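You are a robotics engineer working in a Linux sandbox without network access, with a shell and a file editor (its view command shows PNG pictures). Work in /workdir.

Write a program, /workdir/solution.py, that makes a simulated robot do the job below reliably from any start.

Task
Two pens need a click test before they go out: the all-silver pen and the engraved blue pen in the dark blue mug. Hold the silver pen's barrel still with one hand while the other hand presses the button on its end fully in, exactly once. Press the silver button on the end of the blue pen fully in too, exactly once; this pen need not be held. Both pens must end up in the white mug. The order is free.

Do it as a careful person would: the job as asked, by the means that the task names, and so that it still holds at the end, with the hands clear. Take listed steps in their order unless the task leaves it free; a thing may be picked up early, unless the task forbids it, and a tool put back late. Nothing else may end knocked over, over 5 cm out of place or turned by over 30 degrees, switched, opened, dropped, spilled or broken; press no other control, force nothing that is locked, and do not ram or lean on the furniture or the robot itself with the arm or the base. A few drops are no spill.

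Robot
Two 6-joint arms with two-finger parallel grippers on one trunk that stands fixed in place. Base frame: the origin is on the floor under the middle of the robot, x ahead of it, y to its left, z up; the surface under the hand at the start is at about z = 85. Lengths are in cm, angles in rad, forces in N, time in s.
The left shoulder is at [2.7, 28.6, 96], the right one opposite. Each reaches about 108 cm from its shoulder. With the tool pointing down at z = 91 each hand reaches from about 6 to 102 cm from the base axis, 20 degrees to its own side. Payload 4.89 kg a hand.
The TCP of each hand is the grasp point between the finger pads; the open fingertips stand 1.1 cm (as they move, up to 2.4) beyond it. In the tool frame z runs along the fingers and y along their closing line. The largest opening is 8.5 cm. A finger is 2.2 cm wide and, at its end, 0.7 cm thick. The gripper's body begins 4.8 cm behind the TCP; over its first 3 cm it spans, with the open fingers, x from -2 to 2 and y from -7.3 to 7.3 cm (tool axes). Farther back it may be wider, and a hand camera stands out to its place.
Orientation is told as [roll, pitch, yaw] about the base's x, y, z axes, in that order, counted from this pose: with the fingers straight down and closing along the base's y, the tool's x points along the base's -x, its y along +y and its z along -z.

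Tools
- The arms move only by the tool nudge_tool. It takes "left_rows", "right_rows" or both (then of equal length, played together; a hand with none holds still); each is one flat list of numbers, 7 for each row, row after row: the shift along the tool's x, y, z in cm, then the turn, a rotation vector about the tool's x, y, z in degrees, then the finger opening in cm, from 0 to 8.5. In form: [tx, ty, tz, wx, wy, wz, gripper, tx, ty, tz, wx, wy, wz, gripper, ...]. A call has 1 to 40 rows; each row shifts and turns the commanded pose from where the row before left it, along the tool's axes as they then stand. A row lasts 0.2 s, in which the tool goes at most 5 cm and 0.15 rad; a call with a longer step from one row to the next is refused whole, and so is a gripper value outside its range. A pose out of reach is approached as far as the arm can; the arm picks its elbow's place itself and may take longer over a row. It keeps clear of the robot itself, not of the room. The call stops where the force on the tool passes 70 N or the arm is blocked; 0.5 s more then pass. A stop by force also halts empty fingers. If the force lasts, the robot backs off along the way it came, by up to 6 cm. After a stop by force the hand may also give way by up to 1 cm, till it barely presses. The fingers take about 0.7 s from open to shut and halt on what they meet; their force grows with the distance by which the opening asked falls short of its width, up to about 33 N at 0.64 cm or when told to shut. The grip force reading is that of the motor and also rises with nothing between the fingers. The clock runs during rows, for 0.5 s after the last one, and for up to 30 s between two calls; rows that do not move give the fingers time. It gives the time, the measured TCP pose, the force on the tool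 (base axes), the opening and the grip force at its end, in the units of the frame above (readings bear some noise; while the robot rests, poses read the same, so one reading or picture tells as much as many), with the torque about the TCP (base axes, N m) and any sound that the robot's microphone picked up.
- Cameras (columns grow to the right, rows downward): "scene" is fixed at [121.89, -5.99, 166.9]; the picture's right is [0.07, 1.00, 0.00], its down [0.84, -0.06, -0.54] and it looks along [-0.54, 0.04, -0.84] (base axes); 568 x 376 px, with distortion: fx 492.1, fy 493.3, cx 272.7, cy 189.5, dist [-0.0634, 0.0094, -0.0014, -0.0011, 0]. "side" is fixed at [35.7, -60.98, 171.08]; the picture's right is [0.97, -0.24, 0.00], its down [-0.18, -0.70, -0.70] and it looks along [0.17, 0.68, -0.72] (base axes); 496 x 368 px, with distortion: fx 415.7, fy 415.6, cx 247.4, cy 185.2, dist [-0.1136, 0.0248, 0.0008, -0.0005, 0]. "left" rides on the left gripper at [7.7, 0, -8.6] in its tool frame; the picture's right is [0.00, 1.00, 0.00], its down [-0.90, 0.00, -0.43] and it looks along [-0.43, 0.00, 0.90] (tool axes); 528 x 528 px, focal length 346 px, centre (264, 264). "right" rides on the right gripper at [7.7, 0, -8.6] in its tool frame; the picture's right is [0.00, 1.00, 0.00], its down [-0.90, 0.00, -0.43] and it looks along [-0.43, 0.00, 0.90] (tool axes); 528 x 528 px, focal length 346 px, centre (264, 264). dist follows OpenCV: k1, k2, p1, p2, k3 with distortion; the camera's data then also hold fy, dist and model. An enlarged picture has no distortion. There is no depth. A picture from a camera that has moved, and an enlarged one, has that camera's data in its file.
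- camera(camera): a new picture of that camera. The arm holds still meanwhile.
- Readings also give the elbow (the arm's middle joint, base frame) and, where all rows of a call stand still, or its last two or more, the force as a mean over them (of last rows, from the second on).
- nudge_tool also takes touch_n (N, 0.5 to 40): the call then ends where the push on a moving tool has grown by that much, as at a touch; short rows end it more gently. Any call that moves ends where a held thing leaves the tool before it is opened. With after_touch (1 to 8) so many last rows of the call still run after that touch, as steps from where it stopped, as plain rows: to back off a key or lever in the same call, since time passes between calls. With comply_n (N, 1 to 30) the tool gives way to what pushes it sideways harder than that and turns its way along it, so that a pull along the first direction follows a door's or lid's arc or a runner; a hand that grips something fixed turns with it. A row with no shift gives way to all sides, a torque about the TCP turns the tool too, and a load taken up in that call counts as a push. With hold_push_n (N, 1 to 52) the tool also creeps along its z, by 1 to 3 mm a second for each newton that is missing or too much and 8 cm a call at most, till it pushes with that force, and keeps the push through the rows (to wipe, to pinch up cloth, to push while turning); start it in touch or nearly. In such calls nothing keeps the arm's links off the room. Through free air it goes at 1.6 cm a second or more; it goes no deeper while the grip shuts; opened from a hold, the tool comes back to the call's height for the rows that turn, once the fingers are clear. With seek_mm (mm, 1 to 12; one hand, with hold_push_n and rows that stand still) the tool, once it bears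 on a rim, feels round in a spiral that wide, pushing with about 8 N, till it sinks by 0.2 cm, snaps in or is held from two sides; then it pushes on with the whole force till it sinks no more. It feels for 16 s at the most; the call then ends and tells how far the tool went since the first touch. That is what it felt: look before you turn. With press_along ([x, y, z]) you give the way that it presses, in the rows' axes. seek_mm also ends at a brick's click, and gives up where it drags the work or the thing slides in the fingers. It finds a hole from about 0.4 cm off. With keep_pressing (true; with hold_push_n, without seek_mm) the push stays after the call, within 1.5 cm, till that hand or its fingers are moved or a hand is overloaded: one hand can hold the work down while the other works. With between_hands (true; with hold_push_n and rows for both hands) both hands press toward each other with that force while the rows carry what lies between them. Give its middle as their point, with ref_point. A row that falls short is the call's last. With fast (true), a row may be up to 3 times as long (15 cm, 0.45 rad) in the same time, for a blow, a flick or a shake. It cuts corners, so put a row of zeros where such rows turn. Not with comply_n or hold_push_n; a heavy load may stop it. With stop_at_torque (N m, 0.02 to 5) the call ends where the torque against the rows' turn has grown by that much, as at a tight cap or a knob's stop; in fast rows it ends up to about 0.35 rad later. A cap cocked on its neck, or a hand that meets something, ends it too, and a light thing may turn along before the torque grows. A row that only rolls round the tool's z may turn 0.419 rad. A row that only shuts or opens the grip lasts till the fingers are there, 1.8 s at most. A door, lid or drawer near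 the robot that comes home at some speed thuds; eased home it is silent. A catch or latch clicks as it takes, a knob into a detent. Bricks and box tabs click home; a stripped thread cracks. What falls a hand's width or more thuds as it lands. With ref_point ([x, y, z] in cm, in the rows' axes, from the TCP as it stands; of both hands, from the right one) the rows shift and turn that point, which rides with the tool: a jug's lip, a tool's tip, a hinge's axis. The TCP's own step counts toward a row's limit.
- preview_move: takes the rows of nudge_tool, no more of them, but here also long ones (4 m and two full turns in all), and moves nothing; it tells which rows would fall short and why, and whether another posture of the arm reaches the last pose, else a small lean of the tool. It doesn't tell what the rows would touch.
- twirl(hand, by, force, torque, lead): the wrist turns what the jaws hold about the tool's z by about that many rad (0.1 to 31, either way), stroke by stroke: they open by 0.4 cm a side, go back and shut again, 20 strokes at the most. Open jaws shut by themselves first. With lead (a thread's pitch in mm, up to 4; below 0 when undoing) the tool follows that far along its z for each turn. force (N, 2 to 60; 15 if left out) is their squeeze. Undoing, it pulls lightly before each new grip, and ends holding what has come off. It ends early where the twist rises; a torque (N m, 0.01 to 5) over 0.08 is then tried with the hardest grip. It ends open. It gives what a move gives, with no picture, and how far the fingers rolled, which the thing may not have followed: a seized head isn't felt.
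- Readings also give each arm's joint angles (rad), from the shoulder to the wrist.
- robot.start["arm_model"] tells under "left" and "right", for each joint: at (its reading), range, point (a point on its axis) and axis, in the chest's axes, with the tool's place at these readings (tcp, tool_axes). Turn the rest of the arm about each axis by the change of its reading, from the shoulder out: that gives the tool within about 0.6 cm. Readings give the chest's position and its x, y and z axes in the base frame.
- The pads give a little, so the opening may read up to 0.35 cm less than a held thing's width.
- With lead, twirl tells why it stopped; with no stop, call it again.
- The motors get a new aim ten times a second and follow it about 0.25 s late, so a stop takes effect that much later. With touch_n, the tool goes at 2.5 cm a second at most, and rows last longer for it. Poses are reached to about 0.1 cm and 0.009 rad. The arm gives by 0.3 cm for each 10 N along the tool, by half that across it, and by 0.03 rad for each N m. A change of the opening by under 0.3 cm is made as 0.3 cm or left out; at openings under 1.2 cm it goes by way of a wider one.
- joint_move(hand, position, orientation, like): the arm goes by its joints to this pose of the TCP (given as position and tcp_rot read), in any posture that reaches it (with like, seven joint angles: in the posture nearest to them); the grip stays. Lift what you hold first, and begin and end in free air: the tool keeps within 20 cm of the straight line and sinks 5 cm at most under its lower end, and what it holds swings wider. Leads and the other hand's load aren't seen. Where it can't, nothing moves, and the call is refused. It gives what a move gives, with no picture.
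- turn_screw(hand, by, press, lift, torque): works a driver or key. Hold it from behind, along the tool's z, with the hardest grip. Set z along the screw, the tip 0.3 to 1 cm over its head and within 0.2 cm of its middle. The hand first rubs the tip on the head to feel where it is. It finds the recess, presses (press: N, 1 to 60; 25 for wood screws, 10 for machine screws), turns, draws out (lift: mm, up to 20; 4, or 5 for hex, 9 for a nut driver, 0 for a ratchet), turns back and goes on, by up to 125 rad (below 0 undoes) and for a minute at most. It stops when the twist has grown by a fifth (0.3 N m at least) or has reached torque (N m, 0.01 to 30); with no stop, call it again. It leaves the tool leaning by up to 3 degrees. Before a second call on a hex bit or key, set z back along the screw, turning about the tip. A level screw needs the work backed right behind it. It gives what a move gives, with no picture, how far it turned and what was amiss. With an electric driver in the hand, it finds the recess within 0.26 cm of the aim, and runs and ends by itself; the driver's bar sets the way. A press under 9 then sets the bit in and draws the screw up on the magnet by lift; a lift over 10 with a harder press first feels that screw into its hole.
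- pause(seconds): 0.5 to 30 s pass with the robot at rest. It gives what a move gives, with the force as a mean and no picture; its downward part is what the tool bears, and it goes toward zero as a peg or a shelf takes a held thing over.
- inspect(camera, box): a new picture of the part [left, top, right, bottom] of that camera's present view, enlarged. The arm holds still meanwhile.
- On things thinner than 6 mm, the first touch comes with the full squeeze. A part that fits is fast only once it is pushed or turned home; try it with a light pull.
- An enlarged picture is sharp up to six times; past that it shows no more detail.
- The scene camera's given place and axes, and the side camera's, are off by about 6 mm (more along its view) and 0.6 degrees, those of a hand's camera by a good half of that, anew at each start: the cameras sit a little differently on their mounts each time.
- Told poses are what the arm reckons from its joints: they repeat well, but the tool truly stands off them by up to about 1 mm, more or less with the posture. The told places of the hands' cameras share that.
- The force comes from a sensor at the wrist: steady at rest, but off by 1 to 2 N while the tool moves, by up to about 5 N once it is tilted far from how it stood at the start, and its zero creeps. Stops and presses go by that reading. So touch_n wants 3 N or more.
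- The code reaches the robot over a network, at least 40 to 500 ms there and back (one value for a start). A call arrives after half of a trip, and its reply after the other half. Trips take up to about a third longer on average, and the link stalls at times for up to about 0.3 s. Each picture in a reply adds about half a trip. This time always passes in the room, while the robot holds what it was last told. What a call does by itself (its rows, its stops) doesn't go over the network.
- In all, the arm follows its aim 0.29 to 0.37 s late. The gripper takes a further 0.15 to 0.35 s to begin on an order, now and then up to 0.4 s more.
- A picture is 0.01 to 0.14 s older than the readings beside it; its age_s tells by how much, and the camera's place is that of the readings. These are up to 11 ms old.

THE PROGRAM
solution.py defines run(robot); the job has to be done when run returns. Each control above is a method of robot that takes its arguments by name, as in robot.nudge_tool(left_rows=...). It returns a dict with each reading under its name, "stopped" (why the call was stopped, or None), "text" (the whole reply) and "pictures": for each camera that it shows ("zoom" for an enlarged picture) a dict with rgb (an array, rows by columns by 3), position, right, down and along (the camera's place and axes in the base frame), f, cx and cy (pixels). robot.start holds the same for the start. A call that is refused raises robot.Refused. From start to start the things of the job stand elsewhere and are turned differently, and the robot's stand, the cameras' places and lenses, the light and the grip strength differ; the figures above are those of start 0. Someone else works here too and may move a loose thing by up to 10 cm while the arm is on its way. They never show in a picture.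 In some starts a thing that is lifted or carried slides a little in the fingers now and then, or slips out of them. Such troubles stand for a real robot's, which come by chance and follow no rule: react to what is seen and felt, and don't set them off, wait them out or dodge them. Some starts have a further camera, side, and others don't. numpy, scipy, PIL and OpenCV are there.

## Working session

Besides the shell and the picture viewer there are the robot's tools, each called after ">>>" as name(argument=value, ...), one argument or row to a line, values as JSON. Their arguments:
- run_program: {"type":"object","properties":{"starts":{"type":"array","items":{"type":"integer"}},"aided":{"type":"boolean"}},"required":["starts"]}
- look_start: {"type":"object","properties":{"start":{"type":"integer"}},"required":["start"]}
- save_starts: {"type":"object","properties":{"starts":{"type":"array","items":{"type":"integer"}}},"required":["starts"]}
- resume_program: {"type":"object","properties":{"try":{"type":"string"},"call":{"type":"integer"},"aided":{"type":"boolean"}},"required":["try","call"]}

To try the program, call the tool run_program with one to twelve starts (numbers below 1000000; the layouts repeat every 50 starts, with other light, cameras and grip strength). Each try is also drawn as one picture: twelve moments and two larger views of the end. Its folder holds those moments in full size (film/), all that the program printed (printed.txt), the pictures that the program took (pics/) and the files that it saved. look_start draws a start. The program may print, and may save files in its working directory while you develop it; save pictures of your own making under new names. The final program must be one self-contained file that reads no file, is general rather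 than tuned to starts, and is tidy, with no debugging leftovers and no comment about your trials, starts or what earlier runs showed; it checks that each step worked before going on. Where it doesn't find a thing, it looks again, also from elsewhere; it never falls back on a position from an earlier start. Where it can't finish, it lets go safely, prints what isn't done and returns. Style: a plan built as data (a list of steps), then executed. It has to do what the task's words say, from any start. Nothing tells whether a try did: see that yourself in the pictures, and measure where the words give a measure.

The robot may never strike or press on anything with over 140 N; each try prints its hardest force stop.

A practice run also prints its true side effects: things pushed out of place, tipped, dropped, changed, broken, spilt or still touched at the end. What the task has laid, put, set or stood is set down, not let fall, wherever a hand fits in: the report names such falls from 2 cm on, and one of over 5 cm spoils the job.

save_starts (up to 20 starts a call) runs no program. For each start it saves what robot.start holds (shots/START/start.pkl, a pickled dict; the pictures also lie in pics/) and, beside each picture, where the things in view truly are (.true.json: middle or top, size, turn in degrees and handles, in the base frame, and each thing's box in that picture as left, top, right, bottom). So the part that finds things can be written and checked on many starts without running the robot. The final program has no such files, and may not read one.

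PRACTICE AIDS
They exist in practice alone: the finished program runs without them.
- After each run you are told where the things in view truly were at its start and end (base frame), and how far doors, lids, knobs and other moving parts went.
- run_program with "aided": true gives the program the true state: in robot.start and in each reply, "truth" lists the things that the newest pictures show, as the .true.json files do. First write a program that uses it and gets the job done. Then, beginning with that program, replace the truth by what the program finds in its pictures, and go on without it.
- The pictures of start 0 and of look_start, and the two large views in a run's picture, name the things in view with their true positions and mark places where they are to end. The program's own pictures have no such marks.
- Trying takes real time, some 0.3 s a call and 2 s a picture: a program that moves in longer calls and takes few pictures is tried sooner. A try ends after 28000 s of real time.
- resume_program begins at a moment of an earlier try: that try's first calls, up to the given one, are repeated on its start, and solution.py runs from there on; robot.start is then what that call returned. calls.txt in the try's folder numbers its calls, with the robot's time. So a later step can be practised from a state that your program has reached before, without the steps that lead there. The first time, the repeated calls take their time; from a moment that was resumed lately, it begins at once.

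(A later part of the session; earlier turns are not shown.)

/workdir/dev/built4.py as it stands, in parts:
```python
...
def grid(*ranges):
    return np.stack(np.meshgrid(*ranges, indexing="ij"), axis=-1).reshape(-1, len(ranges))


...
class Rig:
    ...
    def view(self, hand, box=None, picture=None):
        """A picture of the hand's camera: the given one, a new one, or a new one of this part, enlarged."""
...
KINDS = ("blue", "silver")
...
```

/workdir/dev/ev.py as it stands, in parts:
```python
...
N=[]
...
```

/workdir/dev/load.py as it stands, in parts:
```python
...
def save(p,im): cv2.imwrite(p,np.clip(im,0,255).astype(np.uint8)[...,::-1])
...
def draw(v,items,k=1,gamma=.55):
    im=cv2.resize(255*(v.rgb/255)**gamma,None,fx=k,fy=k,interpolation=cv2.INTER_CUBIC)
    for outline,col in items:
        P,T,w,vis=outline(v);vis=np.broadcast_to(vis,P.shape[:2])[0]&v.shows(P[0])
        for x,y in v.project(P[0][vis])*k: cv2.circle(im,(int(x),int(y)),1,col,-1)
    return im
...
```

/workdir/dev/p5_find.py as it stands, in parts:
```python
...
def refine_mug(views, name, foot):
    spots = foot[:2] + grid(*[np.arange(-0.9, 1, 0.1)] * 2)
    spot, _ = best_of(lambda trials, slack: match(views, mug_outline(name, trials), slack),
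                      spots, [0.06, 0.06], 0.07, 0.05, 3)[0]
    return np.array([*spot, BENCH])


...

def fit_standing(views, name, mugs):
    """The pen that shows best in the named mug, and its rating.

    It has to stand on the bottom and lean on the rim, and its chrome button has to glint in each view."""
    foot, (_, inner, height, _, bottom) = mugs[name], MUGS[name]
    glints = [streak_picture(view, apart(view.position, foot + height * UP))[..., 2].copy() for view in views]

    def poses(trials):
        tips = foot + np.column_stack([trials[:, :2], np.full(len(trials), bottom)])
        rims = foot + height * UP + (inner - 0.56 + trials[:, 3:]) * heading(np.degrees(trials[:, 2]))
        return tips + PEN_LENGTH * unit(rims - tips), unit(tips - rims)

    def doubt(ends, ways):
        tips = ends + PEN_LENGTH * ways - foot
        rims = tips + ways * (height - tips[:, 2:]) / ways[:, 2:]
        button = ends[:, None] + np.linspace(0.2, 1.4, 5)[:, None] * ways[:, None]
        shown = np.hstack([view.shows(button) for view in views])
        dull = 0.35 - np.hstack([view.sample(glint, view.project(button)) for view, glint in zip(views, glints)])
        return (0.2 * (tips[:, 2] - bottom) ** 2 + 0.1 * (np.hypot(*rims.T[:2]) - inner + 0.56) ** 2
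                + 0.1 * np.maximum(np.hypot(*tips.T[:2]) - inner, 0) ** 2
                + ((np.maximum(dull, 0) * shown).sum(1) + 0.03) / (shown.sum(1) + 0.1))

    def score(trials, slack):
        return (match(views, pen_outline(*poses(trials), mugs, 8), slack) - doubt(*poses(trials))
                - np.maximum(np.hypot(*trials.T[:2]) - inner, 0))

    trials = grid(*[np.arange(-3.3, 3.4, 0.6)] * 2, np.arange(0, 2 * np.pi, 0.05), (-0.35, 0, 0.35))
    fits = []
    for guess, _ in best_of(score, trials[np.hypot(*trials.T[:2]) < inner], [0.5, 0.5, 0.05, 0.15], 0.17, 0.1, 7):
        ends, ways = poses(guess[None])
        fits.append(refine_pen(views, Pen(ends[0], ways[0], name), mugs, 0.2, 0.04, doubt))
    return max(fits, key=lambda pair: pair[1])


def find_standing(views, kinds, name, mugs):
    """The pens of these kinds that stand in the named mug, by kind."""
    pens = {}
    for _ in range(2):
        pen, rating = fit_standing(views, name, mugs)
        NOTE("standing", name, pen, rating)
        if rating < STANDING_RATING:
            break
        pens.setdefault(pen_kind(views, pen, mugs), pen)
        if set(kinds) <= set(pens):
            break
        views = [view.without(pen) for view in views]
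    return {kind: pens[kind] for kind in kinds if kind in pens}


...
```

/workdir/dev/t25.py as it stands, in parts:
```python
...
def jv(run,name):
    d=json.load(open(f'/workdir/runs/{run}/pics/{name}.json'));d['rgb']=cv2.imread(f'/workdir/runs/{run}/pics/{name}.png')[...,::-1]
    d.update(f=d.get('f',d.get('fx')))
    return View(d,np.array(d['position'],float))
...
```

```bash
cd /workdir/dev && sed -n 290,560p p6_job.py
```

```text
        with self.else_regrasp():
            self.click_held(kind)

    # ---- taking

    def neighbours(self, kind, mug):
        return [pen for other, pen in self.seen.items() if other != kind and pen.mug == mug]

    def close_on(self, kind, pen):
        rig = self.rig
        rig.grip("right", 0)
        if not 0.6 < rig.width("right") < 1.7:
            rig.grip("right", JAWS)
            raise Trouble(f"the fingers have missed the {kind} pen")
        rig.held, self.in_hand = pen.seen_from(*rig.pose("right")), kind
        self.delivered.discard(kind)

    def pick_standing(self, kind, pen):
        """Takes a pen by the part of its barrel that stands out of the mug, and draws it out."""
        rig, foot = self.rig, self.room.mugs[pen.mug]
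        turns, dips, depths = grid(np.arange(-90, 121, 5), np.arange(5, 61, 2.5), np.arange(0.25, 2.3, 0.1)).T
        axes = aim(heading(turns, dips), -pen.way + 0.01 * UP)
        places = pen.at(BUTTON + depths[:, None]) - axes @ [-FINGER_HALF, 0, 1.6]
        fingers = finger_points(places, axes, JAWS, 2 * PEN_RADIUS)
        slant = axes[..., 2] @ pen.way
        gaps = [wall_gaps(fingers, pen.mug, foot)] + [other.gaps(fingers) for other in self.neighbours(kind, pen.mug)]
        clear = np.flatnonzero((np.min(gaps, axis=(0, 2)) > 0.1) & (slant > -0.4) & (slant < 0.8))
        some, pitches = np.repeat(clear, 3), np.resize([0, 0.17, 0.35], 3 * len(clear))
        places, axes, costs = places[some], axes[some], (6 * abs(slant - 0.27) - 8 * depths)[some] + 2 * pitches
        waits = places - 3 * pen.way - 3 * axes[..., 2]
        out_axes = axes @ Rotation.from_rotvec(pitches[:, None] * [0, 1, 0]).as_matrix()
        from_tips = np.einsum("nij,nkj,nk->ni", out_axes, axes, places - pen.at(PEN_LENGTH))
        outs = rim_of(pen.mug, foot) + 2.5 * UP + from_tips
        costs += sum(rig.workable("right", *poses, 4) for poses in ((places, axes), (waits, axes), (outs, out_axes)))
        rig.grip("right", 4)
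        best = rig.reach("right", waits, axes, costs, 0.3)
        NOTE("grasp depth", depths[some][best], turns[some][best], dips[some][best], pitches[best])
        self.confirm(kind, pen)
        rig.grip("right", JAWS)
        rig.glide("right", places[best] - 2.5 * pen.way, axes[best], 0.8)
        with rig.returning("right"):
            rig.glide("right", places[best] - 0.6 * pen.way, step=0.3, touch_n=4)
            rig.line("right", places[best], step=0.08, touch_n=3)
            self.close_on(kind, pen)
        if not self.neighbours(kind, pen.mug):
            self.room.filled.discard(pen.mug)
        rig.glide("right", outs[best], out_axes[best], 0.8)

    def pick_lying(self, kind, pen):
        """Pinches a lying pen from above, a little below its button, and lifts it."""
        rig = self.rig

        def poses(pen):
            flips, tilts, rolls, spots = grid((1, -1), np.arange(-40, 41, 8), (0, -8, 8),
                                              (2.5, 2.9, 3.4, 4.5, 6, 7.5, 9, 10.5)).T
            leans = np.tan(np.radians([tilts, rolls])).T @ [pen.way, np.cross(UP, pen.way)]
            axes = aim(leans - UP, -flips[:, None] * pen.way)
            corners = np.sign(axes[:, 2:, 0]) * (abs(tilts) > 20)[:, None] * [-0.8, 0, 0]
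            places = pen.at(spots[:, None]) - np.einsum("nij,nj->ni", axes, PINCH + corners)
            places[:, 2] += pen.end[2] - PEN_RADIUS - finger_points(places, axes, JAWS)[..., 2].min(1)
            blocked = self.room.gaps(finger_points(places, axes, JAWS) + 0.2 * UP, True).min(1) < 0
            costs = 3 * (flips < 0) + abs(tilts) / 3 + abs(rolls) / 2 + 2 * abs(spots - 2.9) + 8 * blocked
            return places, axes, costs + rig.workable("right", places, axes, JAWS, 0.5)

        places, axes, costs = poses(pen)
        rig.grip("right", 6)
        best = rig.reach("right", places - 7 * axes[..., 2], axes, costs, 1.0)
        pen = self.seen[kind] = self.confirm(kind, pen)
        TRUTH(self, kind, pen)
        place, axes = (rows[best] for rows in poses(pen)[:2])
        if axes[:, 0] @ rig.pose("right")[1][:, 0] < 0.9:
            raise Trouble(f"the {kind} pen lies otherwise than it seemed")
        rig.grip("right", JAWS)
        with rig.returning("right"):
            rig.glide("right", place + 2.5 * UP, axes, 1.0)
            rig.glide("right", place + 0.6 * UP, step=0.3, touch_n=4)
            if not rig.line("right", place - 1.1 * UP, step=0.08, touch_n=4):
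                raise Trouble("the fingers have not found the bench")
            rig.line("right", rig.pose("right")[0] + 0.12 * UP)
            self.close_on(kind, pen)
        rig.glide("right", place + 2.5 * UP, step=0.6)
        rig.glide("right", place - 7 * axes[:, 2], step=0.8)

    def pick(self, kind, pen):
        (self.pick_standing if pen.mug else self.pick_lying)(kind, pen)

    # ---- putting down

    def insertions(self):
        """Poses that stand the held pen in the white mug, clear of its wall and of another pen, and their costs."""
        held, foot = self.rig.held, self.room.mugs["white"]
        turns, leans, bearings, ahead, aside = grid(np.arange(-90, 166, 15), (6, 12, 18, 24, 29),
                                                    np.arange(-90, 91, 30), (-0.8, 0, 0.8),
                                                    (-2, -1.5, -0.8, 0, 0.8, 1.5, 2)).T
        ways = -heading(turns + bearings, leans - 90)
        tips = (foot + MUGS["white"].bottom * UP + ways * [1, 1, 0] * MUGS["white"].height / 2
                + ahead[:, None] * heading(turns + bearings) + aside[:, None] * heading(turns + bearings + 90))
        axes = aim(ways, heading(turns)) @ aim(held.way, UP).T
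        places = tips - axes @ held.at(PEN_LENGTH)
        path = tips[:, None] - np.arange(0, 15, 0.75)[:, None] * ways[:, None]
        fingers = finger_points(places, axes, JAWS, 2 * PEN_RADIUS)
        walls = np.minimum(wall_gaps(path, "white", foot).min(1) - PEN_RADIUS, wall_gaps(fingers, "white", foot).min(1))
        costs = 6 * np.maximum(1.3 - walls, 0) ** 2 + abs(leans - 17) / 15 + abs(bearings) / 90 + abs(turns - 40) / 60
        for other in self.neighbours(self.in_hand, "white"):
            costs += 6 * np.maximum(1.3 + PEN_RADIUS - other.gaps(path).min(1), 0) ** 2
            costs += 6 * np.maximum(1.8 - other.gaps(fingers).min(1), 0) ** 2
        return places[walls > 0.2], axes[walls > 0.2], costs[walls > 0.2]

    def hover(self):
        """Takes the held pen over the white mug, in line with the best pose inside that the arm can take."""
        rig = self.rig
        places, axes, costs = self.insertions()
        ways = axes @ rig.held.way
        hovers = places + ways * HOVER / ways[:, 2:]
        stops = (places, (places + hovers) / 2, *retreat(places, axes))
        for some in np.array_split(np.argsort(costs), len(costs) // 1000 + 1):
            blocked = sum(rig.workable("right", at[some], axes[some], JAWS, 0.7) for at in stops)
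            with suppress(Unreachable):
                best = some[rig.reach("right", hovers[some], axes[some], costs[some] + blocked)]
                NOTE("insertion", costs[best], compass(axes[best, :, 2]))
                return places[best], axes[best]
        raise Unreachable("no clear way into the white mug")

    def present(self):
        """Holds the pen upright over the white mug or near it, side on to the left arm."""
        rig = self.rig
        xs, ys, turns, leans = grid((0, -6, 6, -12), (0, 8, 16, -8), np.arange(10, 71, 15), (17, 0, 35, 50)).T
        axes = aim(-heading(turns, leans - 90), heading(turns)) @ aim(rig.held.way, UP).T
        tips = self.room.mugs["white"] + np.column_stack([xs, ys, np.full(len(xs), HOVER)])
        places = tips - axes @ rig.held.at(PEN_LENGTH)
        costs = np.hypot(xs, ys) / 8 + abs(turns - 40) / 20 + abs(leans - 17) / 15
        costs += np.minimum(*(rig.workable("right", places + shift * heading(turns, leans), axes, 0, 2.0)
                              for shift in (-4.5, 4.5)))
        rig.reach("right", places, axes, costs, 3.0)

    def line_up(self):
        """Brings the held pen over the white mug, both as the left camera sees them. Gives the pose inside."""
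        rig, room = self.rig, self.room
        for _ in range(4):
            rig.park("left")
            self.present()
            self.measure_held(12, 32)
            if not self.spot_mug(rig.view("left"), "white", room.mugs["white"]):
                self.seek_mug("white")
            elif self.delivered and apart(room.mugs["white"], self.counted_at) > 1:
                self.look_in_mug(sorted(self.delivered), "white", "left")
            else:
                rig.park("left")
                return self.hover()
        raise Trouble("the pen could not be lined up with the white mug")

    def put(self, kind):
        """Stands the pen in the white mug, tip first, and lets go once it rests on the bottom."""
        rig, room = self.rig, self.room
        if rig.held is None and kind not in self.delivered:
            pen = self.locate(kind)
            if pen.mug != "white":
                self.pick(kind, pen)
        if kind in self.delivered:
            return
        with self.else_regrasp():
            place, axes = self.line_up()
        way, foot = axes @ rig.held.way, room.mugs["white"]
        with rig.returning("right"):
            rig.glide("right", place - 1.0 * way, axes, 0.5, touch_n=4)
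            rig.face("left", foot + 5 * UP, 30, -80, 35)
            self.spot_mug(rig.view("left"), "white", foot)
            rig.park("left")
            NOTE("stays", apart(room.mugs["white"], foot))
            if apart(room.mugs["white"], foot) > 2:
                raise Trouble("the white mug has moved")
            rig.line("right", place + 1.2 * way, step=0.08, touch_n=4)
        NOTE("bottom", (rig.pose("right")[0] - place) @ way)
        TRUTH(self, kind, rig.held.moved(*rig.pose("right")))
        self.let_go("white")
        for at in retreat(place, axes):
            rig.glide("right", at, step=0.7)
        if kind not in self.look_in_mug(sorted(self.delivered | {kind}), "white", "left"):
            raise Trouble(f"the {kind} pen is not to be seen in the white mug")

    def let_go(self, mug=None):
        rig = self.rig
        self.seen[self.in_hand], rig.held = rig.held.moved(*rig.pose("right"))._replace(mug=mug), None
        self.room.filled.add(mug)
        rig.grip("right", JAWS)

    def lay_down(self):
        """Lays the held pen on a free spot of the bench in front of the cell."""
        rig, room, held = self.rig, self.room, self.rig.held
        rig.park("left")
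        xs, ys, turns, dips, rolls = grid((-36, -30), np.arange(-48, 1, 8), np.arange(0, 360, 30), (0, 10, 20, 35),
                                          (0, 180)).T
        axes = rolled(aim(heading(turns, dips), UP), rolls) @ aim(held.way, UP).T
        middles = room.world(np.column_stack([xs, ys, PEN_RADIUS + PEN_LENGTH / 2 * np.sin(np.radians(dips))]))
        places = middles - axes @ held.at(PEN_LENGTH / 2)
        crowded = np.min([apart(middles, foot) for foot in room.mugs.values()], axis=0) < 20
        costs = dips / 3 + 20 * crowded + rig.workable("right", places + 0.3 * UP, axes, JAWS, 0.1)
        place = places[rig.reach("right", places + 14 * UP, axes, costs)]
        rig.line("right", place - 2 * UP, step=0.25, touch_n=4)
        self.let_go()
        rig.line("right", place + 14 * UP)

    @contextmanager
    def else_regrasp(self):
        """Lays the pen down, to be taken anew, where the present hold on it does not serve."""
        try:
            yield
        except Trouble:
            if self.rig.held is not None:
                self.lay_down()
            raise

    # ---- finishing

    def gather(self):
        """Brings back a pen that the last look into the white mug has missed."""
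        for kind in sorted(KINDS, key=lambda kind: kind != self.in_hand):
            self.put(kind)
        if self.delivered != set(KINDS):
            raise Trouble("a pen is missing from the white mug")

    def withdraw(self):
        """Takes both hands clear, empty."""
        if self.rig.held is not None:
            self.lay_down()
        for hand in ("right", "left"):
            self.rig.park(hand)

    def attempt(self, words, action, *arguments):
        """Runs a step, again after trouble; tells whether it has worked."""
        for _ in range(TRIES):
            try:
                NOTE("STEP", words)
                action(self, *arguments)
                return True
            except (Trouble, self.rig.robot.Refused) as trouble:
                print(f"Could not {words} this time: {trouble}")
            if self.rig.lost is not None:
                self.seen[self.in_hand], self.rig.lost = self.rig.lost, None
        return False


TRIES = 6
PLAN = [
    ("find the cell and the white mug", Job.survey),
    ("click the blue pen", Job.click, "blue"),
    ("put the blue pen in the white mug", Job.put, "blue"),
    ("click the silver pen", Job.click, "silver"),
    ("put the silver pen in the white mug", Job.put, "silver"),
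    ("see that both pens stand in the white mug", Job.gather),
    ("take the hands clear", Job.withdraw),
]


def run(robot):
    job = Job(robot)
    for done, step in enumerate(PLAN):
        if not job.attempt(*step):
            job.attempt(*PLAN[-1])
            print("Not done: " + "; ".join(words for words, *_ in PLAN[done:-1] or PLAN[-1:]))
            return
    print(f"Both pens stand in the white mug; {job.rig.clicks} clicks were heard.")
```

```bash
cd /workdir/dev && cat p4_rig.py; cat t25.py t16.py t14.py
```

```text
# ---------------------------------------------------------------- driving the robot

PARKS = {"left": (36, 24, 120), "right": (38, -27, 120)}


class Trouble(Exception):
    """A step did not work out; the plan may try it again."""


class Unreachable(Trouble):
    """No clear pose or path was found, and the arm has not moved."""


class Rig:
    """The robot with its latest readings, moved along paths that keep clear of the room."""

    def __init__(self, robot):
        self.robot = robot
        self.state = robot.start
        self.room = Room()
        self.mount = {hand: MOUNT for hand in OTHER}
        self.opening = {hand: WIDE for hand in OTHER}
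        self.held = None    # the pen in the right hand, in that tool's frame
        self.lost = None    # where a pen was when it slipped out
        self.clicks = 0

    def pose(self, hand):
        turn = Rotation.from_euler("xyz", self.state[hand + "_tcp_rot"]).as_matrix()
        return np.array(self.state[hand + "_position"], float), turn @ DOWNWARD

    def joints(self, hand):
        return np.delete(self.state[hand + "_joint angles"], 2)

    def force(self, hand):
        return np.array(self.state[hand + "_contact_force"], float)

    def width(self, hand):
        return self.state[hand + "_opening"]

    def load(self, hand):
        if hand == "left" or self.held is None:
            return np.zeros((0, 4))
        return np.column_stack([self.held.at(np.linspace(0.3, PEN_LENGTH - 0.3, 9)[:, None]), np.full(9, 0.7)])

    def balls(self, hand, q=None, opening=None, loaded=True):
        tool = hand_balls(self.opening[hand] if opening is None else opening)
        return arm_balls(hand, self.joints(hand) if q is None else q, np.vstack([tool, self.load(hand)[:99 * loaded]]))

    def clearance(self, hand, q, opening=None, close=False, other=None):
        """Least gap of the arm for rows of joint angles, the other arm standing as it does or at other.

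        For close work the fingers and their load are left out."""
        centres, radii = self.balls(hand, q, opening, not close)
        if close:
            centres, radii = centres[:, :-4], radii[:-4]
        arm, tool = slice(ARM_BALLS), slice(ARM_BALLS, None)
        others, other_radii = self.balls(OTHER[hand], other)
        wide, other_wide = (sizes + 2.5 * (np.arange(len(sizes)) < ARM_BALLS) for sizes in (radii, other_radii))
        gaps = [self.room.gaps(centres[:, arm]) - radii[arm], self.room.gaps(centres[:, tool], close) - radii[tool],
                ball_gaps(centres[:, tool], radii[tool], centres[:, :OWN_BALLS], radii[:OWN_BALLS]) + 1.5,
                ball_gaps(centres, wide, others, other_wide)]
        return np.nan_to_num(np.hstack(gaps).min(1), nan=-99)

    def carry_clearance(self, hand, q):
        """Clearance that also keeps a load low, over the bench, and above any mug in front of the cell."""
        gaps, count = self.clearance(hand, q), len(self.load(hand))
        if count:
            x, y, z = np.moveaxis(self.room.local(self.balls(hand, q)[0][:, -count:]), -1, 0)
            limits = [x - FURNITURE[0, 0, 0] + 3, y - FURNITURE[0, 0, 1], 36 - z,
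                      np.maximum(z - MUGS["white"].height, x - FURNITURE[1, 0, 0] + 2)]
            gaps = np.minimum(gaps, np.nan_to_num(np.hstack(limits).min(1), nan=-99))
        return gaps

    def send(self, hand, rows, **options):
        """Plays rows; gives the reason where the robot stopped early."""
        for first in range(0, len(rows), 40):
            flat = [float(v) for row in rows[first:first + 40] for v in row]
            self.state = self.robot.nudge_tool(**{hand + "_rows": flat}, **options)
            self.clicks += sum(line.count("click") for line in self.state["text"].splitlines()
                               if line.startswith("heard"))
            LOG(self, hand)
            if self.held is not None and self.width("right") < 0.3:
                self.lost, self.held = self.held.moved(*self.pose("right")), None
                raise Trouble("the pen has slipped out of the fingers")
            if self.state["stopped"]:
                return self.state["stopped"]
        return None

    def follow(self, hand, places, axes, **options):
        """Moves through these poses; gives the reason where the robot stopped early."""
        stopped = self.send(hand, rows_through(places, axes, self.opening[hand]), **options)
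        if not stopped and apart(self.pose(hand)[0], places[-1]) > 1:
            raise Trouble(f"the {hand} hand has fallen short of its goal")
        return stopped

    def grip(self, hand, opening):
        if opening != self.opening[hand]:
            self.opening[hand] = opening
            self.send(hand, [[0] * 6 + [opening]] * 2)

    def line(self, hand, place, axes=None, step=1.5, **options):
        """Straight move in steps of at most step cm; gives the reason where it stopped early."""
        start, start_axes = self.pose(hand)
        turn = Rotation.from_matrix(start_axes.T @ (start_axes if axes is None else axes)).as_rotvec()
        count = int(max(np.linalg.norm(place - start) / step, np.linalg.norm(turn) / 0.07)) + 1
        t = np.linspace(0, 1, count + 1)[:, None]
        return self.follow(hand, start + t * (place - start), start_axes @ Rotation.from_rotvec(t * turn).as_matrix(),
                           **options)

    def glide(self, hand, place, axes=None, step=1.5, **options):
        """Straight move that has to arrive."""
        stopped = self.line(hand, place, axes, step, **options)
        if stopped:
            raise Trouble(stopped)

    def step(self, hand, shift):
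        """A small shift followed by a short rest, so that the force is read standing still."""
        opening = self.opening[hand]
        stopped = self.send(hand, [[*shift @ self.pose(hand)[1], 0, 0, 0, opening]] + [[0] * 6 + [opening]] * 3)
        if stopped:
            raise Trouble(stopped)

    @contextmanager
    def returning(self, hand):
        """Takes the hand back to where it stands now, if what is done meanwhile goes wrong."""
        place, axes = self.pose(hand)
        try:
            yield
        except Trouble:
            self.line(hand, place, axes)
            raise

    def route(self, hand, goal, margin):
        """Corners of a clear path that, if it can, also stays above mugs that someone may have moved."""
        ends = np.array([self.joints(hand), goal])
        places, axes = forward(hand, ends)
        shifts = grid((0, -6, -12, -20, -30), (0,), (0, 5, 10))[1:]
        hints = inverse(hand, (places[:, None] + shifts).reshape(-1, 3), np.repeat(axes, len(shifts), axis=0))

        def lowest(q):
            centres, radii = self.balls(hand, q)
            return (centres[..., 2] - radii).min(1)

        for gap, floor in ((margin, min(BENCH + 13, lowest(ends).min() - 1)), (margin / 2, 0)):
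            corners = find_route(lambda q: np.minimum(self.carry_clearance(hand, q), lowest(q) - floor + gap),
                                 *ends, gap, hints[np.isfinite(hints[:, 0])])
            if corners is not None:
                return corners
        raise Unreachable(f"no clear way for the {hand} arm")

    def travel(self, hand, goal):
        """Goes to these joint angles by a path that keeps clear."""
        if joint_distance(goal, self.joints(hand)) < 0.02:
            return
        corners = self.route(hand, goal, 2.0)
        for a, b in zip(corners, corners[1:]):
            rows = rows_through(*forward(hand, np.linspace(a, b, 21)), 0)
            size = max(np.linalg.norm(rows[:, :3], axis=1).max() / 4, np.linalg.norm(rows[:, 3:6], axis=1).max() / 7)
            t = np.linspace(0, 1, int(size * 20 * 1.3) + 3)[:, None]
            places, axes = forward(hand, a + (b - a) * (t - 0.3 * np.sin(2 * np.pi * t) / (2 * np.pi)))
            places[0], axes[0] = self.pose(hand)
            stopped = self.follow(hand, places, axes)
            if stopped:
                raise Trouble(stopped)

    def choose(self, hand, places, axes, costs=0.0, margin=2.0):
        """Index and joint angles of the best clear pose; low costs, short ways and wide gaps count as good."""
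        q = inverse(hand, places, axes)
        strain = np.clip(1 - 10 * np.minimum(q - JOINT_LOW, JOINT_HIGH - q), 0, 1).sum(1)
        costs = np.nan_to_num(costs + strain + 0.2 * joint_distance(q, self.joints(hand)), nan=np.inf, posinf=np.inf)
        order = np.argsort(costs)[:np.isfinite(costs).sum()]
        for some in np.array_split(order, len(order) // 400 + 1) if len(order) else ():
            gaps = self.carry_clearance(hand, q[some])
            if gaps.max() > margin:
                best = some[np.argmin(np.where(gaps > margin, costs[some] - 0.2 * np.minimum(gaps, 4), np.inf))]
                return best, q[best]
        raise Unreachable(f"no clear pose for the {hand} arm")

    def reach(self, hand, places, axes, costs=0.0, margin=2.0):
        """Travels to the best of these poses and gives its index."""
        best, q = self.choose(hand, places, axes, costs, margin)
        self.travel(hand, q)
        return best

    def workable(self, hand, places, axes, opening, margin=1.0, other=None):
        """A cost for each pose of close work: 0 where the arm reaches it and keeps clear, else infinite."""
        q = inverse(hand, places, axes)
        costs = np.full(len(q), np.inf)
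        reached = np.flatnonzero(np.isfinite(q[:, 0]))
        for some in np.array_split(reached, len(reached) // 400 + 1) if len(reached) else ():
            gaps = self.clearance(hand, q[some], opening, True, None if other is None else other[some])
            costs[some] = np.where(gaps > margin, 0, np.inf)
        return costs

    def park(self, hand):
        shifts = grid(*[(0, -5, 5, 10)] * 3)
        self.reach(hand, PARKS[hand] + shifts, np.tile(DOWNWARD, (len(shifts), 1, 1)), np.abs(shifts).sum(1))

    def frame(self, hand, target, span):
        """The part of the hand camera's picture that shows span cm round a target."""
        place, axes = self.pose(hand)
        whole = self.robot.start["pictures"][hand]
        size = np.array(whole["rgb"].shape[1::-1])
        x, y, z = ((target - place) @ axes - self.mount[hand]) @ aim(GAZE, (1, 0, 0))
        half = int(np.clip(whole["f"] * span / max(z, 1), 50, size.min() / 2))
        middle = np.clip(np.array([y, -x]) * whole["f"] / max(z, 1) + size / 2, half, size - half).astype(int)
        return [int(v) for v in (*(middle - half), *(middle + half))]

    def view(self, hand, box=None, picture=None):
        """A picture of the hand's camera: the given one, a new one, or a new one of this part, enlarged."""
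        if box is not None:
            picture = self.robot.inspect(camera=hand, box=box)["pictures"]["zoom"]
        elif picture is None:
            picture = self.robot.camera(camera=hand)["pictures"][hand]
        place, axes = self.pose(hand)
        centres, radii = zip(*(arm_balls(side, self.joints(side), snug_balls(self.width(side))) for side in OTHER))
        return View(picture, place + axes @ self.mount[hand], (np.hstack(centres)[0], np.hstack(radii)))

    def close_up(self, hand, target, span):
        return self.view(hand, self.frame(hand, target, span))

    def face(self, hand, target, distance, turn, dip, worst=np.inf):
        """Points the hand's camera at the target from about this distance, gazing about along (turn, dip).

        A pose costs 1 for each 10 degrees off that gaze, more if it is farther or hindered; worst limits that."""
        self.grip(hand, WIDE)
        scales, turns, dips, rolls = grid((1, 1.2, 1.5, 1.9), (0, -10, 10, -20, 20, -35, 35, -55, 55, -80, 80),
                                          np.arange(-20, 31, 10), np.arange(0, 360, 30)).T
        gazes = heading(turn + turns, dip + dips)
        axes = rolled(aim(gazes, heading(turn + turns, dip + dips - 90)), rolls) @ aim(GAZE, (1, 0, 0)).T
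        eyes = target - distance * scales[:, None] * gazes
        sight = np.linspace(target - 7 * gazes, eyes, 10, axis=1)
        gaps = np.minimum(self.room.gaps(sight, True), ball_gaps(sight, np.zeros(10), *self.balls(OTHER[hand])))
        costs = 4 * (scales - 1) + np.degrees(np.arccos(np.clip(gazes @ heading(turn, dip), -1, 1))) / 10
        costs += 10 * (gaps.min(1) < 1) + np.abs(turns) / 100
        self.reach(hand, eyes - axes @ self.mount[hand], axes, np.where(costs < worst, costs, np.inf), 2.5)
exec(open('ev.py').read())
def jv(run,name):
    d=json.load(open(f'/workdir/runs/{run}/pics/{name}.json'));d['rgb']=cv2.imread(f'/workdir/runs/{run}/pics/{name}.png')[...,::-1]
    d.update(f=d.get('f',d.get('fx')))
    return View(d,np.array(d['position'],float))
if __name__=='__main__':
    room=Room();room.origin=np.array([74.6,18.6,85]);room.mugs=dict(white=np.array([40.6,-18.6,85]),blue=np.array([85,10,85.]))
    ims=[]
    for n in ('316_right','319_right','323_right','327_right','332_right','279_right'):
        v=jv('027_start5019',n);mid=v.on_level(v.centre,85);N.clear()
        p=find_lying(v,'silver',room,mid,17);print(n,fmt(mid),fmt(p),[fmt(x) for x in N if x[0]!='kind'][:0])
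        ims.append(cv2.resize(draw(v,[(po(p),(255,0,0))] if p else []),(440,440)))
    save('/workdir/v/f.png',np.vstack([np.hstack(ims[:3]),np.hstack(ims[3:])]))
exec(open('ev.py').read())
from multiprocessing import Pool
import sys
SETS=sys.argv[1:]
def truths(c):
    out={}
    for k in c['a'][1]:
        out[k]=truepen(dict(c,kind=k),c['a'][3]['white']+6*UP)
    return out
def one(a):
    run,k,c=a
    views,kinds,name,mugs=unpack(c['a'],run)
    T=truths(c)
    o=f"{run[9:]} {len(kinds)}"
    for s in SETS:
        vs=[views['ABCDEF'.index(x)] for x in s];o+=' |'
        for i in range(len(kinds)+1):
            pen,r=fit_standing(vs,name,mugs)
            kd=pen_kind(vs,pen,mugs)
            t=T.get(kd);ok=t is not None and apart(t.end,pen.end)<0.6 and apart(t.way,pen.way)<0.12
            anyok=any(t is not None and apart(t.end,pen.end)<0.6 for t in T.values())
            o+=f" {str(kd)[0].upper() if ok else str(kd)[0].lower()}{r*100:.0f}{'' if ok or not anyok else '*'}"
            vs=[v.without(pen) for v in vs]
    return o
with Pool(2) as p:
    for l in p.imap(one,list(cases('024*','many'))): print(l,flush=True)
exec(open('/workdir/dev/ev.py').read())
from multiprocessing import Pool
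def one(a):
    run,k,c=a;N.clear();a=unpack(c['a'],run);pen=find_lying(*a);e=err(pen,c) if c['truth'] else None
    L=[n for n in N if n[0]=='lying' and n[-1]]
    best=max((n[2] for n in L if pen is not None and n[1].way@pen.way>.9 and apart(n[1].at(7),pen.at(7))<2),default=0)
    rev=max((n[2] for n in L if pen is not None and n[1].way@pen.way<-.9 and apart(n[1].at(7),pen.at(7))<2),default=0)
    return run,k,a[1],pen,e,best,rev
C=[c for pat in sys.argv[1:] for c in cases(pat,'find_lying')]
C=[c for c in C if not(c[0] in('019_start35','021_start15') and c[1]>9)]
with Pool(2) as p: R=p.map(one,C,1)
for run,k,kind,pen,e,b,r in R:
    if kind=='blue' or pen is None or b-r<.2 or b<1.15 or (e is not None and np.nanmax(np.abs(e[:2]))>.4): print(run,k,kind,fmt(pen),fmt(e),fmt(b),fmt(r))
print(len(R))
```

```bash
cd /workdir/dev && cat ev.py; ls /workdir/runs/027_start5019 /workdir/runs/027_start5019/pics | head -120; cat /workdir/runs/027_start5019/printed.txt
```

```text
exec(open('/workdir/dev/load.py').read())
N=[]
def NOTE(*a): N.append(a)
NAME={'blue':'engraved ballpoint pen','silver':'blank ballpoint pen'}
def unpack(a,run):
    if isinstance(a,list): return [unpack(x,run) for x in a]
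    if isinstance(a,tuple) and a[0]=='view': return lv(run,a[1])
    if isinstance(a,tuple) and a[0]=='pen': return Pen(*a[1])
    if isinstance(a,tuple) and a[0]=='room':
        r=Room();r.__dict__.update(a[1]);return r
    return a
def cases(pat,f):
    for d in sorted(glob.glob(f'/workdir/runs/{pat}')):
        if not os.path.exists(d+'/calls.pkl'): continue
        run=os.path.basename(d)+'/../'+os.path.basename(d)[:-1]
        for k,c in enumerate(pickle.load(open(d+'/calls.pkl','rb'))):
            if c['f']==f: yield os.path.basename(d),k,c
def lv(run,n):
    d=pickle.load(open(f'/workdir/runs/{run}/v{n:02d}.pkl','rb'))
    v=View(dict(rgb=cv2.imdecode(d['png'],1),right=d['axes'][0],down=d['axes'][1],along=d['axes'][2],f=d['f'],cx=d['centre'][0],cy=d['centre'][1]),d['position'])
    v.depth=cv2.resize(d['depth'],v.depth.shape[::-1],interpolation=cv2.INTER_NEAREST);v.d=d;v.n=n
    return v
def err(pen,c):
    """along, lateral, tilt"""
    if pen is None: return None
    if not c['truth']: return np.full(3,np.nan)
    P=[t for t in c['truth'] if t['name']==NAME[c['kind']]];B=[t for t in c['truth'] if t['name']=='pen button']
    if not P: return np.full(3,np.nan)
    ce=min((np.array(t['centre']) for t in P),key=lambda x:np.linalg.norm(x-pen.at(7.4)))
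    B=[t for t in B if np.linalg.norm(t['centre']+6.85*unit(t['axis'])-ce)<.6]
    if not B:
        e=pen.at(7.4)-ce;return np.array([e@pen.way,max(0,np.linalg.norm(e-(e@pen.way)*pen.way)-.25),np.nan])
    t=B[0];w=unit(t['axis']);e=pen.at(.55)-t['centre']
    return np.array([e@w,np.linalg.norm(e-(e@w)*w),np.degrees(np.arccos(min(1,w@pen.way)))])
def evaluate(pat,f,verbose=False):
    E=[];miss=0
    for run,k,c in cases(pat,f):
        if c['truth'] is None: continue
        N.clear();pen=globals()[f](*unpack(c['a'],run));e=err(pen,c)
        if verbose: print(run,k,c['kind'],fmt(e),[fmt(n[-1]) for n in N if n[0]!='kind'][:3])
        if e is None: miss+=1
        else: E.append(e)
    E=np.array(E);print(f,len(E),'miss',miss,'mean',fmt(np.nanmean(E,0)),'rms',fmt(np.sqrt(np.nanmean(E**2,0))),'max',fmt(np.nanmax(np.abs(E),0)))
def truepen(c,near,mug=None):
    P=[t for t in c['truth'] if t['name']==NAME[c['kind']]];B=[t for t in c['truth'] if t['name']=='pen button']
    if not P: return None
    ce=min((np.array(t['centre']) for t in P),key=lambda x:np.linalg.norm(x-near))
    B=[t for t in B if np.linalg.norm(t['centre']+6.85*unit(t['axis'])-ce)<.6]
    if not B: return None
    w=unit(B[0]['axis']);return Pen(np.array(B[0]['centre'])-.55*w,w,mug)
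def restore(run,k):
    d=pickle.load(open(f'/workdir/runs/{run}/trouble{k}.pkl','rb'))
    class R: start=d['state']
    j=Job(R);j.room.__dict__.update(d['room']);j.rig.__dict__.update({a:unpack(b,run) for a,b in d['rig'].items()})
    j.__dict__.update({k:({a:unpack(b,run) for a,b in v.items()} if isinstance(v,dict) else v) for k,v in d['job'].items()})
    return j
/workdir/runs/027_start5019:
calls.txt
film
film.png
pics
printed.txt
solution.py

/workdir/runs/027_start5019/pics:
000_left.json
000_left.png
000_right.json
000_right.png
000_scene.json
000_scene.png
000_side.json
000_side.png
007_right.json
007_right.png
011_right.json
011_right.png
012_zoom.json
012_zoom.png
016_right.json
016_right.png
017_zoom.json
017_zoom.png
023_zoom.json
023_zoom.png
051_right.json
051_right.png
052_zoom.json
052_zoom.png
056_right.json
056_right.png
057_zoom.json
057_zoom.png
062_zoom.json
062_zoom.png
078_zoom.json
078_zoom.png
080_zoom.json
080_zoom.png
081_zoom.json
081_zoom.png
082_left.json
082_left.png
089_left.json
089_left.png
099_left.json
099_left.png
100_zoom.json
100_zoom.png
103_left.json
103_left.png
104_zoom.json
104_zoom.png
110_right.json
110_right.png
115_zoom.json
115_zoom.png
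133_zoom.json
133_zoom.png
136_zoom.json
136_zoom.png
137_zoom.json
137_zoom.png
165_zoom.json
165_zoom.png
167_zoom.json
167_zoom.png
168_zoom.json
168_zoom.png
169_left.json
169_left.png
176_left.json
176_left.png
187_left.json
187_left.png
188_zoom.json
188_zoom.png
190_left.json
190_left.png
191_zoom.json
191_zoom.png
193_left.json
193_left.png
194_zoom.json
194_zoom.png
197_left.json
197_left.png
198_zoom.json
198_zoom.png
203_right.json
203_right.png
204_zoom.json
204_zoom.png
206_right.json
206_right.png
207_zoom.json
207_zoom.png
209_right.json
209_right.png
210_zoom.json
210_zoom.png
213_right.json
213_right.png
214_zoom.json
214_zoom.png
216_right.json
216_right.png
218_right.json
218_right.png
221_right.json
221_right.png
223_right.json
223_right.png
227_right.json
227_right.png
231_left.json
Could not put the silver pen in the white mug this time: the silver pen is not to be seen in the white mug
Could not put the silver pen in the white mug this time: the silver pen is not to be seen
Could not put the silver pen in the white mug this time: no clear pose for the right arm
Could not put the silver pen in the white mug this time: no clear pose for the right arm
Could not put the silver pen in the white mug this time: no clear pose for the right arm
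Could not put the silver pen in the white mug this time: no clear pose for the right arm
Not done: put the silver pen in the white mug; see that both pens stand in the white mug
```

```bash
cd /workdir/dev && cat load.py; sed -n 150,220p /workdir/runs/027_start5019/calls.txt | cut -c1-200
```

```text
import pickle,os,sys,json,glob,time
for f in sorted(glob.glob('/workdir/dev/p[0-9]*_*.py')): exec(compile(open(f).read(),f,'exec'))
def start(s): return pickle.load(open(f'/workdir/shots/{s}/start.pkl','rb'))
def truth(s): return json.load(open(f'/workdir/shots/{s}/pics/000_scene.true.json'))['things']
def offs(T):
    p=[t for t in T if t['name']=='narrow hinged door'][0]['pivot']
    return np.array([p[0]-67.2,p[1]+44.8,0])
def posef(r,h): return np.array(r[h+'_position'],float),Rotation.from_euler('xyz',r[h+'_tcp_rot']).as_matrix()@DOWNWARD
def save(p,im): cv2.imwrite(p,np.clip(im,0,255).astype(np.uint8)[...,::-1])
def rect(view,z,x0,x1,y0,y1,res):
    X,Y=np.meshgrid(np.arange(x0,x1,res),np.arange(y0,y1,res));return view.colour(np.dstack([X,Y,0*X+z]))

def fmt(x):
    if isinstance(x,Pen): return f"Pen({x.end.round(2).tolist()},{x.way.round(3).tolist()},{x.mug})"
    if isinstance(x,np.ndarray): return str(x.round(2).tolist())
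    if isinstance(x,(float,np.floating)): return f"{x:.3f}"
    if isinstance(x,(list,tuple)): return '['+','.join(fmt(y) for y in x)+']'
    return str(x)
def NOTE(*a): print(*[fmt(x) for x in a])
def sview(r,h,pic=None,mount=None):
    p,A=posef(r,h)
    if mount is None: mount=camera_mount(r['pictures'][h],A,8.53)[0]
    c,rad=arm_balls(h,np.delete(r[h+'_joint angles'],2),hand_balls(r[h+'_opening']))
    return View(pic or r['pictures'][h],p+A@mount,(c[0],rad))
def draw(v,items,k=1,gamma=.55):
    im=cv2.resize(255*(v.rgb/255)**gamma,None,fx=k,fy=k,interpolation=cv2.INTER_CUBIC)
    for outline,col in items:
        P,T,w,vis=outline(v);vis=np.broadcast_to(vis,P.shape[:2])[0]&v.shows(P[0])
        for x,y in v.project(P[0][vis])*k: cv2.circle(im,(int(x),int(y)),1,col,-1)
    return im
def po(pen,mugs={}): return pen_outline(pen.end[None],pen.way[None],mugs)
def lv(run,n):
    d=pickle.load(open(glob.glob(f'/workdir/runs/{run}*/v{n:02d}.pkl')[0],'rb'))
    v=View(dict(rgb=cv2.imdecode(d['png'],1),right=d['axes'][0],down=d['axes'][1],along=d['axes'][2],f=d['f'],cx=d['centre'][0],cy=d['centre'][1]),d['position'])
    v.depth=cv2.resize(d['depth'],v.depth.shape[::-1],interpolation=cv2.INTER_NEAREST);v.d=d
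    return v
def sheet(run,ns,cols=4,size=330,gamma=.7):
    ims=[]
    for n in ns:
        im=cv2.resize(255*(lv(run,n).rgb/255)**gamma,(size,size),interpolation=cv2.INTER_AREA);cv2.putText(im,str(n),(5,20),0,.7,(255,255,0),2);ims.append(im)
    ims+=[0*ims[0]]*(-len(ims)%cols)
    save('/workdir/v/f.png',np.vstack([np.hstack(ims[i:i+cols]) for i in range(0,len(ims),cols)]))
150 377.3 s nudge_tool
151 381.8 s nudge_tool
152 381.9 s camera
153 382.3 s inspect
154 388.1 s nudge_tool
155 388.2 s camera
156 388.6 s inspect
157 401.7 s nudge_tool
158 401.8 s camera
159 402.1 s inspect
160 410.7 s nudge_tool
161 410.8 s camera
162 411.2 s inspect
163 426.5 s nudge_tool
164 428.5 s nudge_tool
165 430.8 s nudge_tool
166 430.9 s camera
167 431.3 s inspect
168 435.1 s nudge_tool
169 435.2 s camera
170 435.6 s inspect
171 446.1 s nudge_tool
172 446.2 s camera
173 446.6 s inspect
174 450.0 s nudge_tool
175 450.1 s camera
176 450.5 s inspect
177 460.4 s nudge_tool
178 460.6 s camera
179 467.6 s nudge_tool
180 467.8 s camera
181 475.5 s nudge_tool
182 475.6 s camera
183 484.6 s nudge_tool
184 484.7 s camera
185 498.0 s nudge_tool
186 502.8 s nudge_tool
187 502.9 s camera
188 511.2 s nudge_tool
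189 515.3 s nudge_tool
190 517.7 s nudge_tool
191 517.8 s camera
192 523.0 s nudge_tool
193 526.3 s nudge_tool
194 529.5 s nudge_tool
195 529.6 s camera
196 535.8 s nudge_tool
197 544.8 s nudge_tool
198 546.5 s nudge_tool
199 546.7 s camera
200 559.5 s nudge_tool
201 562.3 s nudge_tool
202 562.4 s camera
203 562.9 s inspect
204 571.9 s nudge_tool
205 573.1 s nudge_tool
206 573.2 s camera
207 573.6 s inspect
208 585.7 s nudge_tool
209 585.8 s camera
210 586.2 s inspect
211 589.7 s nudge_tool
212 589.8 s camera
213 590.3 s inspect
214 596.3 s nudge_tool
215 596.4 s camera
216 606.0 s nudge_tool
217 609.7 s nudge_tool
218 612.3 s nudge_tool
219 612.4 s camera
220 617.3 s nudge_tool
```

```bash
cd /workdir/dev && cat > t26.py <<'E'
exec(open('t25.py').read().split("if __name__")[0])
ims=[]
for n in (188,191,194,198,204,207,210,214):
    v=jv('027_start5019',f'{n}_zoom'); ims.append(cv2.resize(255*(v.rgb/255)**.8,(340,340),interpolation=cv2.INTER_AREA))
save('/workdir/v/f.png',np.vstack([np.hstack(ims[:4]),np.hstack(ims[4:])]))
E
python t26.py
```

```text
(no output)
```

View /workdir/v/f.png

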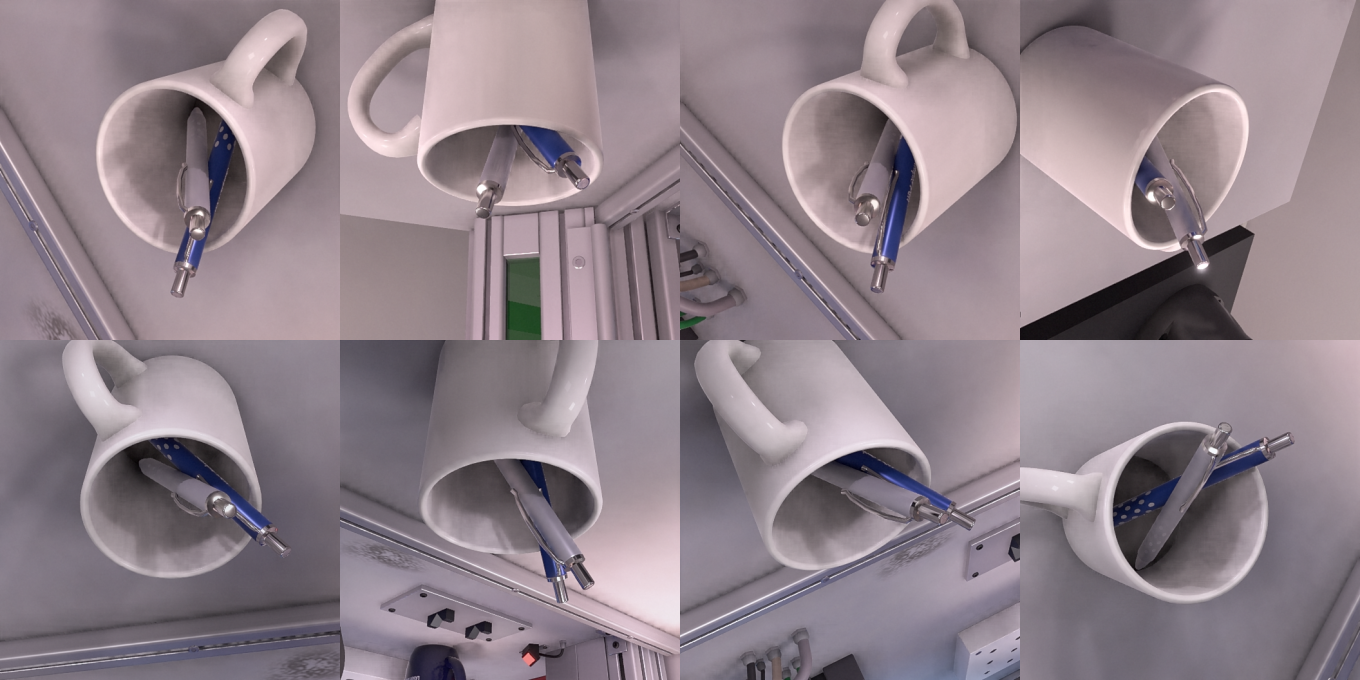

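```bash
cd /workdir/dev && cp -r . ../dev_bak5 2>/dev/null; python - <<'E'
s=open('p5_find.py').read()
s=s.replace('''def fit_standing(views, name, mugs):
    """The pen that shows best in the named mug, and its rating.

    It has to stand on the bottom and lean on the rim, and its chrome button has to glint in each view."""
''','''def fit_standing(views, name, mugs, propped):
    """The pen that shows best in the named mug, and its rating.

    It has to stand on the bottom and lean on the rim, unless another pen may prop it, and its chrome button has to
    glint in each view."""
''')
s=s.replace('''        rims = tips + ways * (height - tips[:, 2:]) / ways[:, 2:]
        button''','''        beyond = np.hypot(*(tips + ways * (height - tips[:, 2:]) / ways[:, 2:]).T[:2]) - inner + 0.56
        button''')
s=s.replace('''0.1 * (np.hypot(*rims.T[:2]) - inner + 0.56) ** 2
''','''0.1 * np.maximum(beyond, -0.5 if propped else -9) ** 2
''')
s=s.replace('''    trials = grid(*[np.arange(-3.3, 3.4, 0.6)] * 2, np.arange(0, 2 * np.pi, 0.05), (-0.35, 0, 0.35))
''','''    offsets = (-0.35, 0, 0.35) + propped * (-0.75, -1.2, -1.7, -2.3)
    trials = grid(*[np.arange(-3.3, 3.4, 0.6)] * 2, np.arange(0, 2 * np.pi, 0.05), offsets)
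''')
s=s.replace('''    for _ in range(2):
        pen, rating = fit_standing(views, name, mugs)
''','''    for propped in (False, True):
        pen, rating = fit_standing(views, name, mugs, propped)
''')
open('p5_find.py','w').write(s)
s=open('t16.py').read()
s=s.replace("fit_standing(vs,name,mugs)","fit_standing(vs,name,mugs,i>0)")
open('t16.py','w').write(s)
E
cat > t27.py <<'E'
exec(open('t25.py').read().split("if __name__")[0])
ims=[]
for pair in ((188,191),(194,198),(204,207),(210,214)):
    vs=[jv('027_start5019',f'{n}_zoom') for n in pair]
    foot=np.array([40.6,-18.6,85]);foot=refine_mug(vs,'white',foot);foot=refine_mug(vs,'white',foot);N.clear()
    t=time.time();p=find_standing(vs,KINDS,'white',dict(white=foot));print(pair,fmt(foot),[fmt(n[1:]) for n in N],time.time()-t)
    ims+=[cv2.resize(draw(v,[(po(q,dict(white=foot)),(255,0,0) if k=='silver' else (0,255,0)) for k,q in p.items()]),(340,340),interpolation=cv2.INTER_AREA) for v in vs]
save('/workdir/v/f.png',np.vstack([np.hstack(ims[:4]),np.hstack(ims[4:])]))
E
python t27.py
```

```text
(188, 191) [40.76, -18.33, 85.0] ['[white,Pen([41.75, -13.95, 97.03],[-0.2, -0.527, -0.826],white),0.342]', '[2.572]', '[white,Pen([38.85, -15.89, 97.7],[0.279, -0.404, -0.871],white),0.230]'] 6.176088809967041
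(194, 198) [40.77, -18.39, 85.0] ['[white,Pen([41.77, -13.94, 97.01],[-0.248, -0.527, -0.813],white),0.294]', '[2.422]', '[white,Pen([38.23, -14.54, 97.73],[0.45, -0.259, -0.854],white),0.223]'] 6.455854177474976
(204, 207) [40.81, -18.43, 85.0] ['[white,Pen([41.78, -13.76, 97.39],[-0.156, -0.497, -0.854],white),0.263]'] 2.6703760623931885
(210, 214) [40.89, -18.47, 85.0] ['[white,Pen([42.25, -13.71, 97.27],[-0.216, -0.495, -0.842],white),0.311]', '[2.714]', '[white,Pen([38.96, -15.78, 98.05],[0.318, -0.347, -0.882],white),0.308]', '[1.027]'] 6.545013904571533
```

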